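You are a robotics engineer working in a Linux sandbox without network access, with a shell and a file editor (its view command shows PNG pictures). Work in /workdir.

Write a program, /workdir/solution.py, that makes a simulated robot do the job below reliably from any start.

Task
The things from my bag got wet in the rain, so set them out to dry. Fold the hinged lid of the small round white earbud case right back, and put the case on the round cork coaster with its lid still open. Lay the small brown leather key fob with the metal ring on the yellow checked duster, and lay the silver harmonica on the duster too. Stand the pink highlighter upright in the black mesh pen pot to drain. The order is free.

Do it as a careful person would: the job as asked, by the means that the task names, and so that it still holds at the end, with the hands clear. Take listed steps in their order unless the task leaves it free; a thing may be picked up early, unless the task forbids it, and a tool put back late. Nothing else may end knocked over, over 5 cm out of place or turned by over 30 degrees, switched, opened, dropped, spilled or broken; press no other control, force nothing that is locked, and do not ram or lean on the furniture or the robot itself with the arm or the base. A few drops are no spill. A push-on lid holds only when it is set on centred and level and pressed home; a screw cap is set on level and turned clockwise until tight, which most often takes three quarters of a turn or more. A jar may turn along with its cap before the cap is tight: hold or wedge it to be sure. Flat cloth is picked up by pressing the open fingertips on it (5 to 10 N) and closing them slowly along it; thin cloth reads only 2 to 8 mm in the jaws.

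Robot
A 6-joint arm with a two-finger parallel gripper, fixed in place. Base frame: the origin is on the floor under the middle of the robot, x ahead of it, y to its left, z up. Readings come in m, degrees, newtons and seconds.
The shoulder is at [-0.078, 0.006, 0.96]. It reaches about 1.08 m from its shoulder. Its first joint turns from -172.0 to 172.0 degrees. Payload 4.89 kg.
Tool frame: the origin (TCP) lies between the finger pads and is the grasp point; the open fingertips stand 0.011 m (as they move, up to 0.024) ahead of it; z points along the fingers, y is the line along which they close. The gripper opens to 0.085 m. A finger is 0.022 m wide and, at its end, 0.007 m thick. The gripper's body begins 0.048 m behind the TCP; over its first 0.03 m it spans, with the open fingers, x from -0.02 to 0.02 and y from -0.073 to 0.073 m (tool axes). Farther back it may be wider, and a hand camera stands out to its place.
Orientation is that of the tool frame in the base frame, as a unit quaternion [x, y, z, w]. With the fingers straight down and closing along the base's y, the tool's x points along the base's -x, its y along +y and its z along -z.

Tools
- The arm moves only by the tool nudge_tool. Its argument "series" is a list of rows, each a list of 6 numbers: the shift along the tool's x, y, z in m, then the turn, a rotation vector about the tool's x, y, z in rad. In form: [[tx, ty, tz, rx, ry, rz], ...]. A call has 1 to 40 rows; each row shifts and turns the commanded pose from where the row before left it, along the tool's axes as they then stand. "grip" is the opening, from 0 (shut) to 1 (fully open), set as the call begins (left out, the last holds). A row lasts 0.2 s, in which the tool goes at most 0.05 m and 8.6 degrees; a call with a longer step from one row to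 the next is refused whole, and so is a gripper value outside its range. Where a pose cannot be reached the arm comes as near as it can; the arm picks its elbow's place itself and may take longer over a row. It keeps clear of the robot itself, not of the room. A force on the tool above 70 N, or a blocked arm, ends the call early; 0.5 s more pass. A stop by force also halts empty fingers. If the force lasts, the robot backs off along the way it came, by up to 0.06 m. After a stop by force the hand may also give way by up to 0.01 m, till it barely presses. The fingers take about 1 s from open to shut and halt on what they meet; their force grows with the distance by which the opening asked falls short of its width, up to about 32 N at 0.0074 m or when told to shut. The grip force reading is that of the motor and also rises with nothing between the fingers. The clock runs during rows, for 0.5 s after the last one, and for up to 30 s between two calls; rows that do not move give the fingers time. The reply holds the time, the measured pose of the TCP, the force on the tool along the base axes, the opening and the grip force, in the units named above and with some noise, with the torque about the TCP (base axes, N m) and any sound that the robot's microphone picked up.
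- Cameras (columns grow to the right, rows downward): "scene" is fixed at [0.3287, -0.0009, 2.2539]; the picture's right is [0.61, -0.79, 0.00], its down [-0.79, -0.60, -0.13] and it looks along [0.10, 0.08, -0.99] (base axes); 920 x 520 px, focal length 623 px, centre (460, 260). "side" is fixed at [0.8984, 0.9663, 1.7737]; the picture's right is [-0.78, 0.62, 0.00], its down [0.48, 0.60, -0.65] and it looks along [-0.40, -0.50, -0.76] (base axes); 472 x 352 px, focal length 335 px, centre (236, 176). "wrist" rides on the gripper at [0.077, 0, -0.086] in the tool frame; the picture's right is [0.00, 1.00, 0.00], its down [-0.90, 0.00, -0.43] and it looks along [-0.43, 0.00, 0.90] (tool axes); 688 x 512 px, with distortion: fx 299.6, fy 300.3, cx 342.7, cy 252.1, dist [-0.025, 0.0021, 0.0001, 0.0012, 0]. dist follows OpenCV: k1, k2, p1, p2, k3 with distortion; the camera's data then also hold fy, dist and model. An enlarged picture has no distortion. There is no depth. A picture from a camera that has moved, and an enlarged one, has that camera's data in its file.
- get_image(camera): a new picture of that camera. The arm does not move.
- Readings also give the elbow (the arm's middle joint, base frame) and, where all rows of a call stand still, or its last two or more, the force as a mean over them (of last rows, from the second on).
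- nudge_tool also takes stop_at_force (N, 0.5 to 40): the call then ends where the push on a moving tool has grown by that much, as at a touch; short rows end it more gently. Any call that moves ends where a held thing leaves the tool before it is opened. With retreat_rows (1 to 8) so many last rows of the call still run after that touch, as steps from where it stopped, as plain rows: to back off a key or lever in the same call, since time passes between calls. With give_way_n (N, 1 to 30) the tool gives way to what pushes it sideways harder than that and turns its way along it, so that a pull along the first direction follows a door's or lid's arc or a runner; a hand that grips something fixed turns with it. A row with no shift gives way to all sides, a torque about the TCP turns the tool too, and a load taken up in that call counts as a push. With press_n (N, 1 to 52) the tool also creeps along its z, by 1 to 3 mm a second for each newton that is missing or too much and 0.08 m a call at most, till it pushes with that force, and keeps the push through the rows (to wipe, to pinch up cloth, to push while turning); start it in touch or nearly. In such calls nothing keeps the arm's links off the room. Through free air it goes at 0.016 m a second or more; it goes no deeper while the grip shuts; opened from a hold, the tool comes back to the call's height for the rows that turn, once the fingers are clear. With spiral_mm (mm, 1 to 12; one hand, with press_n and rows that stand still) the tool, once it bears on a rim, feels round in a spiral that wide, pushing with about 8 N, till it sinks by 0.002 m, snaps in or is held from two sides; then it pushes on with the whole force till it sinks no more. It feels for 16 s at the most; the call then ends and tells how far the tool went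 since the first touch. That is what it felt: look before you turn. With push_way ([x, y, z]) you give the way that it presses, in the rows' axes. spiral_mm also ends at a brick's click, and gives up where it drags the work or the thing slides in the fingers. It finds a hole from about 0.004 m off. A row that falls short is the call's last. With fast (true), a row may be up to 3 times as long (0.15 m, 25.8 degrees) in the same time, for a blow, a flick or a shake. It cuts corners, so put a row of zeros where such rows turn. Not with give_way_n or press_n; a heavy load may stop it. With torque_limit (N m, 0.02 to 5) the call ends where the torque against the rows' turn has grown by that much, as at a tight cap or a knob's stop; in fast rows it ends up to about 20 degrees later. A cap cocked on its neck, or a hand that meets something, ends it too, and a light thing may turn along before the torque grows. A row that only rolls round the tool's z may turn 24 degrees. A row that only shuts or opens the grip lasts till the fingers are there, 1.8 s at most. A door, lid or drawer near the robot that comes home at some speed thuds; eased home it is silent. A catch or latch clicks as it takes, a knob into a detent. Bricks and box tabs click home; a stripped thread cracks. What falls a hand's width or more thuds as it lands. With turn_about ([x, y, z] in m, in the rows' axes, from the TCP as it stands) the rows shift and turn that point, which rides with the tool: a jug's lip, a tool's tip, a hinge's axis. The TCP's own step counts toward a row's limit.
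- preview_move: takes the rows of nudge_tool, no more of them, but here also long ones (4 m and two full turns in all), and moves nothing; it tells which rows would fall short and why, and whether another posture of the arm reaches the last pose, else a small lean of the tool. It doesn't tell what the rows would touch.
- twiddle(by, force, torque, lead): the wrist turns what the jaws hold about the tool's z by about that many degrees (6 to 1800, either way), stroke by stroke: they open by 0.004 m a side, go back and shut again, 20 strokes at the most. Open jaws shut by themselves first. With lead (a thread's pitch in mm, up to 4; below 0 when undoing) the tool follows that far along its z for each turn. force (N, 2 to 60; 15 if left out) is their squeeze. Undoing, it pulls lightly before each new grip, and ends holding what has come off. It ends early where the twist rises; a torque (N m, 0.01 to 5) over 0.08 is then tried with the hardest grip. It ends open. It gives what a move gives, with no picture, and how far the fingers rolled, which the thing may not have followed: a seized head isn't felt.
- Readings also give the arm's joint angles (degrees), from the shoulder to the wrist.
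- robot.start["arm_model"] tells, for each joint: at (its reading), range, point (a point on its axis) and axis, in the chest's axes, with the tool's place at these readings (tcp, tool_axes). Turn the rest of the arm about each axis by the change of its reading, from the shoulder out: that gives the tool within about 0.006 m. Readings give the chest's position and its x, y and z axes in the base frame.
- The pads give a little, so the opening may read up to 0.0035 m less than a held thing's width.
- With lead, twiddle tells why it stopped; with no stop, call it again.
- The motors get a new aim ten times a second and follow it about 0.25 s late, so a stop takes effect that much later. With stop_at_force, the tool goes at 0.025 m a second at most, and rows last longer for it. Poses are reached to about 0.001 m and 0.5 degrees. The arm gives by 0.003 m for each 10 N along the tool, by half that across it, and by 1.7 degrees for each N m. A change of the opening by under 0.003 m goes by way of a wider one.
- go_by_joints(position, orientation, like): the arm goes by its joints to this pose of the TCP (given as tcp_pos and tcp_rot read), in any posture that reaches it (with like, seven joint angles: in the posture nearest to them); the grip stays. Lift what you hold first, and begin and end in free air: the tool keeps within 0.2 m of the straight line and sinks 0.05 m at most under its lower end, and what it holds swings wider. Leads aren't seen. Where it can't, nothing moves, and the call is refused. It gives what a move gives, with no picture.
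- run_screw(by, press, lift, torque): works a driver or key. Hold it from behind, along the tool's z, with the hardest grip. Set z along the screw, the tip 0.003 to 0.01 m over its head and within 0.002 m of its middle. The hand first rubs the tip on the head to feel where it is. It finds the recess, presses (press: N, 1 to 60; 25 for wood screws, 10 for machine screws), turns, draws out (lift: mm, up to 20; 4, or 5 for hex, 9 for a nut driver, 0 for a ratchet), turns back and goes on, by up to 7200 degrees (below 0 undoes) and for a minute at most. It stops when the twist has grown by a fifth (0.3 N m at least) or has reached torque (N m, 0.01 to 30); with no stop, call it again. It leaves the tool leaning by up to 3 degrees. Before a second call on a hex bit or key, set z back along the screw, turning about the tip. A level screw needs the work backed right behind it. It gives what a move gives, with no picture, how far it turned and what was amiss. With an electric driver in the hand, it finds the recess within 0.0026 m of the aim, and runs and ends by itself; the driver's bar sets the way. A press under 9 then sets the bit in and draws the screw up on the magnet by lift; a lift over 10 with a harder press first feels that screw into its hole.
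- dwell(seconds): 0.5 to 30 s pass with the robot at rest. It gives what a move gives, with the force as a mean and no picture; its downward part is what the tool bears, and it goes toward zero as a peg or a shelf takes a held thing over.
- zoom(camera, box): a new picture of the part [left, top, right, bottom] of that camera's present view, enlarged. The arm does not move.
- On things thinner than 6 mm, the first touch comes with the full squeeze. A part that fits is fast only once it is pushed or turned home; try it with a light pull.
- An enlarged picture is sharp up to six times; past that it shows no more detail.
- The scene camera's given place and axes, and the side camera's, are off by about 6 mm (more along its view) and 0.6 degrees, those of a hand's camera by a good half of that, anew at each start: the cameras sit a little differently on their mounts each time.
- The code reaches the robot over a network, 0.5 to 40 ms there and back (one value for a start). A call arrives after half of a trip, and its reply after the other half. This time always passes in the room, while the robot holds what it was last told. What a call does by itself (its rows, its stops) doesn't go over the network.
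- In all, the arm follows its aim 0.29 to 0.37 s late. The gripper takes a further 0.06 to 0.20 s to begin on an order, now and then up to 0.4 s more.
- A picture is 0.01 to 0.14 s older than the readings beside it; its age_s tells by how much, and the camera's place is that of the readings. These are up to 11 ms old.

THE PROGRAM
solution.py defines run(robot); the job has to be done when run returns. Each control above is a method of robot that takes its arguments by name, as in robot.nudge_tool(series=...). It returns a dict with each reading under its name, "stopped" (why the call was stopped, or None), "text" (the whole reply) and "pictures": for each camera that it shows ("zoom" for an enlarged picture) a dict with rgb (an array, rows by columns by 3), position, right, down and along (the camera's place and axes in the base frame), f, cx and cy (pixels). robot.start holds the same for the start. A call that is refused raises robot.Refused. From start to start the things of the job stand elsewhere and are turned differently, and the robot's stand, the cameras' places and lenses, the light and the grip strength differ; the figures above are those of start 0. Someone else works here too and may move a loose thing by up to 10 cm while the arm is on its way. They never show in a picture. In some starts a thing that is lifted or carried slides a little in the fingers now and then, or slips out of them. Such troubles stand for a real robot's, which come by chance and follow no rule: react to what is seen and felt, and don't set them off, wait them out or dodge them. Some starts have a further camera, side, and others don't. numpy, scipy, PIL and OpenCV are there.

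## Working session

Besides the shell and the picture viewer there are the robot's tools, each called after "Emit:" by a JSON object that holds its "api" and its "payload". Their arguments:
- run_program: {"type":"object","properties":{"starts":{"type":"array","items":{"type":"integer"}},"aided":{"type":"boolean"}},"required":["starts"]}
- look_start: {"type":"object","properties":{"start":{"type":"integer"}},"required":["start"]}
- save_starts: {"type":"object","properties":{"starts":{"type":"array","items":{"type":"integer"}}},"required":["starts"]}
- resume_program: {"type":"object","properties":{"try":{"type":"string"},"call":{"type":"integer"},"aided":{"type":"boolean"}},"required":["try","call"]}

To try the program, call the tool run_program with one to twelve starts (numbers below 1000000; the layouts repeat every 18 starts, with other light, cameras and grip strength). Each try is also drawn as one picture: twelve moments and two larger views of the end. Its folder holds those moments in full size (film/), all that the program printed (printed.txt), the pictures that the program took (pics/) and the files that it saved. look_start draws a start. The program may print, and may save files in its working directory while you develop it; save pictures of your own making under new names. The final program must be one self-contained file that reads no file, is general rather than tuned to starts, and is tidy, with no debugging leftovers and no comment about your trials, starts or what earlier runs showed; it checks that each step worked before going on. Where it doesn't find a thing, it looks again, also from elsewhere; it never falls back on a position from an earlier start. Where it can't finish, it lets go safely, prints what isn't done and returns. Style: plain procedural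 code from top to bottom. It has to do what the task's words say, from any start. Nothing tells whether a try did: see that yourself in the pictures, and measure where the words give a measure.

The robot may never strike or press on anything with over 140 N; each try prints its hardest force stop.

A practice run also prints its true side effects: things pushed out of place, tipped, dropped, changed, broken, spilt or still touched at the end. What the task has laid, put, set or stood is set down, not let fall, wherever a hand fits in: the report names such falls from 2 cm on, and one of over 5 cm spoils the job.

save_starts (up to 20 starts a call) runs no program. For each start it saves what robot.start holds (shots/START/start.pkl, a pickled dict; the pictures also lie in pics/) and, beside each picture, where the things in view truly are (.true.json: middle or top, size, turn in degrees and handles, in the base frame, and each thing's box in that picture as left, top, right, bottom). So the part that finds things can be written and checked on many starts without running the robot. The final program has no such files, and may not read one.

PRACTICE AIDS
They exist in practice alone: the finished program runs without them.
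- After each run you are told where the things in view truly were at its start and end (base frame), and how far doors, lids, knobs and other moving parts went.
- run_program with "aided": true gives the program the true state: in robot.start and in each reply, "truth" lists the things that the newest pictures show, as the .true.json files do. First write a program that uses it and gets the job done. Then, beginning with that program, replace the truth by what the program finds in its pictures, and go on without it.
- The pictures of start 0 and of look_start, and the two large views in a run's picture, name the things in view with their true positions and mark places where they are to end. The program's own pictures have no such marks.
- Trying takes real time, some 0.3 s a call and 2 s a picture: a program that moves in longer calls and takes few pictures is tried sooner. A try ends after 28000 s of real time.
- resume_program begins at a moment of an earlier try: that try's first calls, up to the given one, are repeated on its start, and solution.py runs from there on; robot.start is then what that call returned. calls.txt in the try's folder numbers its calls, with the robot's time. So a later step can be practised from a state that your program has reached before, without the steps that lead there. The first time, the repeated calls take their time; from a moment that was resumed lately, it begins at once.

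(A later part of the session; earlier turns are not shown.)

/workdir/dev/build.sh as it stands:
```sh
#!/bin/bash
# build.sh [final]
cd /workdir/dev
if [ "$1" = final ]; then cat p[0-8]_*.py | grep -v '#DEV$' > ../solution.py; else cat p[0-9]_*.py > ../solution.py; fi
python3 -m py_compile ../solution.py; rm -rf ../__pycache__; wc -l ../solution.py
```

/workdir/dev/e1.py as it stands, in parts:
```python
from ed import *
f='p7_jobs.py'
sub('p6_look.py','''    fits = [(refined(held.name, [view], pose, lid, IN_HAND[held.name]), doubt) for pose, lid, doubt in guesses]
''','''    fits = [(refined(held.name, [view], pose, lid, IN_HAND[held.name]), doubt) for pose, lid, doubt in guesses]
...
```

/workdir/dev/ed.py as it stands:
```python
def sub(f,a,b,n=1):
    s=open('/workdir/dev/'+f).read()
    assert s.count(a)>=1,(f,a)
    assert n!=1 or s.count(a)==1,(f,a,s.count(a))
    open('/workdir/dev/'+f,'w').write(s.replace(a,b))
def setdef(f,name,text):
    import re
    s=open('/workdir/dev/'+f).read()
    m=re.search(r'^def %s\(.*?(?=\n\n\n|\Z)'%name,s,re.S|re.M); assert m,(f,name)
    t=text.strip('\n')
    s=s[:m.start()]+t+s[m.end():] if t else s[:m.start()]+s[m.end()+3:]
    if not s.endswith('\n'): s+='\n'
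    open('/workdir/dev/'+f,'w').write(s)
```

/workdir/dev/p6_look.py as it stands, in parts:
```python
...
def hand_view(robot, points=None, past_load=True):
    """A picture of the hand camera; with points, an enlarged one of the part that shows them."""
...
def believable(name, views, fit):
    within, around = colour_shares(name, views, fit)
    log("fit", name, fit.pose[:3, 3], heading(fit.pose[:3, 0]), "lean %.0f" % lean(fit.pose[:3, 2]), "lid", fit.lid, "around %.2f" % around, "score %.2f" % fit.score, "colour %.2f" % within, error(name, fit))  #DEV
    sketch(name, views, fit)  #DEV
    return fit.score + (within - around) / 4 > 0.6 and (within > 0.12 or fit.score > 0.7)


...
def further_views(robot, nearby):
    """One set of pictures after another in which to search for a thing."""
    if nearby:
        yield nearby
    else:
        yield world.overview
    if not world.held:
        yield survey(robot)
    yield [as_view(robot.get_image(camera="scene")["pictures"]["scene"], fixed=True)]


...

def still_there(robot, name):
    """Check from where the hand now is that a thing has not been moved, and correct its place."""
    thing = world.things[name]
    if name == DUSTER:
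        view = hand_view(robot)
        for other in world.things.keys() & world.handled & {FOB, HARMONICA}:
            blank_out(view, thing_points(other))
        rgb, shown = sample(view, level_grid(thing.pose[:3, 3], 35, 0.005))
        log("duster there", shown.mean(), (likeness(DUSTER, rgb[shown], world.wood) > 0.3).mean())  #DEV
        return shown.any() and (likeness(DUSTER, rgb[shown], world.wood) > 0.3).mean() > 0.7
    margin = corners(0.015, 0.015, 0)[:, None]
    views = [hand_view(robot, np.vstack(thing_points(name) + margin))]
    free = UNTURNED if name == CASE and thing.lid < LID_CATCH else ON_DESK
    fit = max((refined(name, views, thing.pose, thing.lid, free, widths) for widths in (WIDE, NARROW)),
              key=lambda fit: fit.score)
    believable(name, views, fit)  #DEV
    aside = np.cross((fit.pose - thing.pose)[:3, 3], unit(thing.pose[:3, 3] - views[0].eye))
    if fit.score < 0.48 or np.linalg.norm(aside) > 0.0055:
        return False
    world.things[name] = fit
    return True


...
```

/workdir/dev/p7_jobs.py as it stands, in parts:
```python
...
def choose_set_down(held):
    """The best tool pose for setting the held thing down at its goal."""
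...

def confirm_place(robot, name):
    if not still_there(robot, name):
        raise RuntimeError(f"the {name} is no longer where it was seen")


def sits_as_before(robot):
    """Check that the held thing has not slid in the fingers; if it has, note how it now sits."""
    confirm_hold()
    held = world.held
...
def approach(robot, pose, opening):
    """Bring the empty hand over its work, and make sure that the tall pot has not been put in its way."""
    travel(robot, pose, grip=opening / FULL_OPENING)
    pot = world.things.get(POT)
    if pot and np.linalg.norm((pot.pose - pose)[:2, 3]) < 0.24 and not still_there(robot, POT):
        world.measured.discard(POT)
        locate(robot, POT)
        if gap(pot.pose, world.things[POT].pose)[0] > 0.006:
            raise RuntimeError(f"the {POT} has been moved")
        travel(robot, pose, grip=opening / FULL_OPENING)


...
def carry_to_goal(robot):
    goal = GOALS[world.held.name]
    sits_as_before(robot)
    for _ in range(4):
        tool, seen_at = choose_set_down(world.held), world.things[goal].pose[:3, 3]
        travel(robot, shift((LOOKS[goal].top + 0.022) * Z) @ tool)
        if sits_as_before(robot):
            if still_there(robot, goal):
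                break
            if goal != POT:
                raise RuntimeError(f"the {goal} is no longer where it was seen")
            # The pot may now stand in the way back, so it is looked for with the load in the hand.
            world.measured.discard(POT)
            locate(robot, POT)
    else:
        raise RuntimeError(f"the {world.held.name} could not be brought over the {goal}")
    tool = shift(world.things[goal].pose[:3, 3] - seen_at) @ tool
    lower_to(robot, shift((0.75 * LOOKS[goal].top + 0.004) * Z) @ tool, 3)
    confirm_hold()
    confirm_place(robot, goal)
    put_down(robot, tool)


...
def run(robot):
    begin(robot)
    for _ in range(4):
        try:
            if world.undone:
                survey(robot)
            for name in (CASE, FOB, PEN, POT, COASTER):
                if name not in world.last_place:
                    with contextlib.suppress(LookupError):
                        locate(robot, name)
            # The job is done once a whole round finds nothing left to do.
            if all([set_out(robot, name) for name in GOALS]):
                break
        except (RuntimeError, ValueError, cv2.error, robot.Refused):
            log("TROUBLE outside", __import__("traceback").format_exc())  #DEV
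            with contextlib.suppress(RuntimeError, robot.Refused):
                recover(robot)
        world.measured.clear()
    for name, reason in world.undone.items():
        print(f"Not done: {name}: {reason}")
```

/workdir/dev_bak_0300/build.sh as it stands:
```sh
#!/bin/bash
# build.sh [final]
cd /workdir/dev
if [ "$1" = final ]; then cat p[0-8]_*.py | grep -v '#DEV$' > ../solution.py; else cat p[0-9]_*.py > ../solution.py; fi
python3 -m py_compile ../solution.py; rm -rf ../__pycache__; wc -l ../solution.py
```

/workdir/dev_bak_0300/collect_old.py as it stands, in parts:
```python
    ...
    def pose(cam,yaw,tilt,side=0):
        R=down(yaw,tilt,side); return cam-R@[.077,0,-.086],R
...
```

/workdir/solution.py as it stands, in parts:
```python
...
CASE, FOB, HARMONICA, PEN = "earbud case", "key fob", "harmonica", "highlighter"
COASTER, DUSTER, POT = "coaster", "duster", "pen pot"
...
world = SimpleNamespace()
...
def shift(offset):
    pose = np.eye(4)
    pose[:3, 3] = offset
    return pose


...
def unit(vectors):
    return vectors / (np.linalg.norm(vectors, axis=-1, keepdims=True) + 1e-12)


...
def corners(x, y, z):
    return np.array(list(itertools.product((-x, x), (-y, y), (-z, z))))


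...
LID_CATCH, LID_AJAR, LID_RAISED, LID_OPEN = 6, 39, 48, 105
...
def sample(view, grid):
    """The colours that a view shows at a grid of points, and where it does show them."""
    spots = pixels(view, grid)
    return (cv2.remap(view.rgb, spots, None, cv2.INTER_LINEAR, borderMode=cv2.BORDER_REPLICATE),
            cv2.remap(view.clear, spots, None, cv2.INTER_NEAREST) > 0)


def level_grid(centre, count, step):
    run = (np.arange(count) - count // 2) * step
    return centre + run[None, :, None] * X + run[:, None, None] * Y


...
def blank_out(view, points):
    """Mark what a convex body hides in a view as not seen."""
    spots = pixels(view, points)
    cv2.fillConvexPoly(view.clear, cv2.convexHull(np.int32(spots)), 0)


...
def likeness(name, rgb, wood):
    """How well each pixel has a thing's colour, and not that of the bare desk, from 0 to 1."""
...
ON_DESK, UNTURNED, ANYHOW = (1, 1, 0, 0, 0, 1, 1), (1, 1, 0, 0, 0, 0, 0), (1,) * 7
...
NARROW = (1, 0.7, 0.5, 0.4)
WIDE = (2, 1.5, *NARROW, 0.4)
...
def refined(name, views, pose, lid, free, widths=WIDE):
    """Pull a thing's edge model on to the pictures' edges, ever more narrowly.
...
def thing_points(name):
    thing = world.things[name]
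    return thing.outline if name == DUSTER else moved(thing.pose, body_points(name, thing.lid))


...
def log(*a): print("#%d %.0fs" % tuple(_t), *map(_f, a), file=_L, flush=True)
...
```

View /workdir/runs/044_start89/film.png

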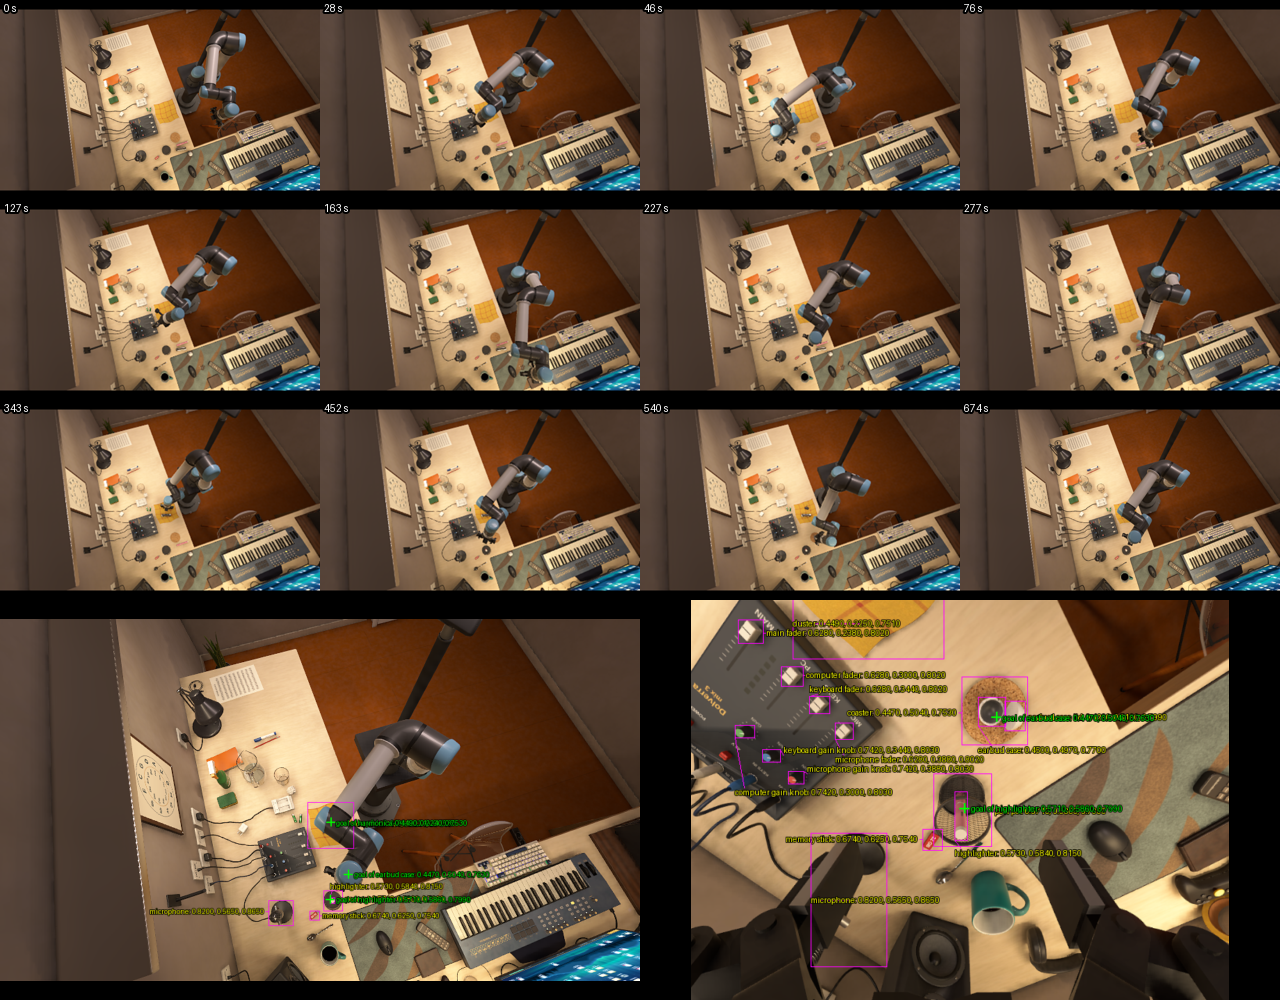

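```bash
cd /workdir/dev; cp -r /workdir/dev /workdir/dev_bak_0440; cat > /tmp/e.py <<'E'
from ed import *
setdef('p6_look.py','still_there','''
def glance_at(robot, name):
    """A thing as it is seen from where the hand now is; None if it is not in its known place."""
    thing = world.things[name]
    if name == DUSTER:
        view = hand_view(robot)
        for other in world.things.keys() & world.handled & {FOB, HARMONICA}:
            blank_out(view, thing_points(other))
        rgb, shown = sample(view, level_grid(thing.pose[:3, 3], 35, 0.005))
        yellow = likeness(DUSTER, rgb[shown], world.wood) > 0.3
        log("duster there", shown.mean(), yellow.mean())  #DEV
        return thing if yellow.sum() > 0.7 * shown.sum() else None
    margin = corners(0.015, 0.015, 0)[:, None]
    view = hand_view(robot, np.vstack(thing_points(name) + margin))
    free = UNTURNED if name == CASE and thing.lid < LID_CATCH else ON_DESK
    fit = max((refined(name, [view], thing.pose, thing.lid, free, widths) for widths in (WIDE, NARROW)),
              key=lambda fit: fit.score)
    believable(name, [view], fit)  #DEV
    aside = np.cross((fit.pose - thing.pose)[:3, 3], unit(thing.pose[:3, 3] - view.eye))
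    return fit if fit.score > 0.48 and np.linalg.norm(aside) < 0.0055 else None
''')
setdef('p7_jobs.py','confirm_place','''
def confirm_place(robot, name):
    """Check that a thing has not been moved, and correct its place."""
    thing = glance_at(robot, name)
    if not thing:
        raise RuntimeError(f"the {name} is no longer where it was seen")
    world.things[name] = thing
''')
sub('p7_jobs.py','and not still_there(robot, POT):','and not glance_at(robot, POT):')
sub('p7_jobs.py','world.things[POT].pose)[0] > 0.006:','world.things[POT].pose)[0] > 0.008:')
sub('p7_jobs.py','''        tool, seen_at = choose_set_down(world.held), world.things[goal].pose[:3, 3]
''','''        tool = choose_set_down(world.held)
''')
sub('p7_jobs.py','''            if still_there(robot, goal):
                break
''','''            seen = glance_at(robot, goal)
            if seen:
                break
''')
sub('p7_jobs.py','''    tool = shift(world.things[goal].pose[:3, 3] - seen_at) @ tool
''','''    tool = shift((seen.pose - world.things[goal].pose)[:3, 3]) @ tool
    world.things[goal] = seen
''')
sub('p7_jobs.py','except (RuntimeError, ValueError, cv2.error, robot.Refused):','except (RuntimeError, LookupError, ValueError, cv2.error, robot.Refused):')
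E
python3 - < /tmp/e.py; grep -n still_there p*.py; grep -h "duster there" /workdir/runs/044*/log.txt | awk '{print $6}' | sort -n | head -4 | tr '\n' ' '; echo; grep -h MOVED /workdir/runs/*/log.txt | python3 -c "
import sys,re,numpy as np,collections
c=collections.Counter()
for l in sys.stdin:
    m=re.match(r'\S+ \S+ MOVED (.*?) (\[.*?\]) \S+ (\[.*?\])',l)
    if m and np.linalg.norm(np.subtract(eval(m[2]),eval(m[3])))>.04: c[m[1]]+=1
print(c)"; ./build.sh final; awk 'length>120{print FILENAME": "FNR": "length}' ../solution.py; python3 -m pyflakes ../solution.py 2>&1 | head; python3 - <<'E'
import re,ast
s=open('/workdir/solution.py').read(); t=ast.parse(s)
names=[]
for n in t.body:
    if isinstance(n,ast.FunctionDef): names.append(n.name)
    if isinstance(n,ast.Assign): names+=[x.id for x in ast.walk(n.targets[0]) if isinstance(x,ast.Name)]
loads={x.id for x in ast.walk(t) if isinstance(x,ast.Name) and isinstance(x.ctx,ast.Load)}
print('unused',[n for n in names if n not in loads])
import builtins
defined={x.id for x in ast.walk(t) if isinstance(x,ast.Name) and not isinstance(x.ctx,ast.Load)}|set(names)|{a.arg for a in ast.walk(t) if isinstance(a,ast.arg)}|set(dir(builtins))
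print('undefined',loads-defined)
for f in t.body:
    if isinstance(f,ast.FunctionDef):
        L={x.id for x in ast.walk(f) if isinstance(x,ast.Name) and isinstance(x.ctx,ast.Load)}
        u=({x.id for x in ast.walk(f) if isinstance(x,ast.Name) and isinstance(x.ctx,ast.Store)}|{a.arg for a in ast.walk(f) if isinstance(a,ast.arg)})-L-{'_'}
        if u: print(f.name,u)
E
```

```text
0.9299 0.9328 0.9375 0.9393 
Counter({'earbud case': 26, 'key fob': 6, 'harmonica': 4, 'highlighter': 2, 'pen pot': 2})
1643 ../solution.py
python3.13: No module named pyflakes
unused []
undefined {'np', 'trouble', 'contextlib', 'itertools', 'functools', 'misses', 'cKDTree', 'ndimage', 'SimpleNamespace', 'cv2', 'ConvexHull', 'fft', 'least_squares', 'Rotation'}
```

```bash
cd /workdir/dev; cat > /tmp/e.py <<'E'
from ed import *
sub('p6_look.py','yellow.sum() > 0.7 * shown.sum()','yellow.sum() > 0.78 * shown.sum()')
sub('p6_look.py','''    if nearby:
        yield nearby
    else:
        yield world.overview
''','''    yield nearby or world.overview
''')
E
python3 - < /tmp/e.py; ./build.sh final; grep -nE "DEV|log\(|keep\(|tr\(|open\(|pickle" ../solution.py | grep -v "np.log"; grep -nE "^\s*#|  # " ../solution.py | cut -c1-150; md5sum ../solution.py
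```

```text
1640 ../solution.py
426:    if not hasattr(view, "edges"):
1596:            world.undone[name] = str(trouble)
29:# ---------------------------------------------------------------- geometry
80:# ---------------------------------------------------------------- the shapes of the things
118:# The case has its origin under its foot, x to the front, and the lid as a second part.
186:# ---------------------------------------------------------------- the shape of the hand
232:# ---------------------------------------------------------------- pictures
326:# The height at which a thing's outline lies, its full height, and its shades less those of the desk.
347:# ---------------------------------------------------------------- measuring a thing
349:# What a fit may change: x, y, z, the turns about them, and the lid.
352:# From how far (mm) the pictures' edges pull on a model, round by round.
472:# ---------------------------------------------------------------- spotting a thing
490:    # The pot's colour is that of its floor, which shows through the mesh.
514:# ---------------------------------------------------------------- calibration and the height map
637:    # What is taller than a mug may go on, and spread out, above what the camera saw of it.
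667:# ---------------------------------------------------------------- the arm
750:            # Rows are relative to the commanded pose, so find out where that was left.
841:# ---------------------------------------------------------------- looking
1094:    # The search runs in a frame that has the thing at its origin and the camera straight above.
1111:# ---------------------------------------------------------------- choosing grasps and set-downs
1157:        # The leather is gripped end to end, or else across the end that is clear of the ring.
1165:        # Gripped near one end with the fingers slanting toward the other, it can be swung upright.
1171:        # The hand leans part of the way with a case that lies: clear of the lid, and able to stand it up.
1213:        # A shut case is first tilted forward; it then rolls back on to its foot with the lid ajar.
1232:    # The body hangs from the hinge, a little lifted, and leans back once the lid is at its stop.
1273:            # Let go on its toe it would rock over backward, so it is set down heel first.
1333:# ---------------------------------------------------------------- handling
1390:        # Thin things are gripped right down at the desk, so feel for it.
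1420:        # The open case only just balances, so its foot has to lie quite flat when it is let go.
1451:            # The pot may now stand in the way back, so it is looked for with the load in the hand.
1485:        # Drawn along on its front, the body drags behind and so comes out of the lid's catch.
1497:    # The open case only just balances: it is left leaning on the rear finger, which eases it upright.
1533:# ---------------------------------------------------------------- checking
1603:# ---------------------------------------------------------------- the job
1613:    world.desk = 0.75  # A usual desk, until it is measured.
1632:            # The job is done once a whole round finds nothing left to do.
e2c0f94333d1887345d1fef1c73aed49  ../solution.py
```

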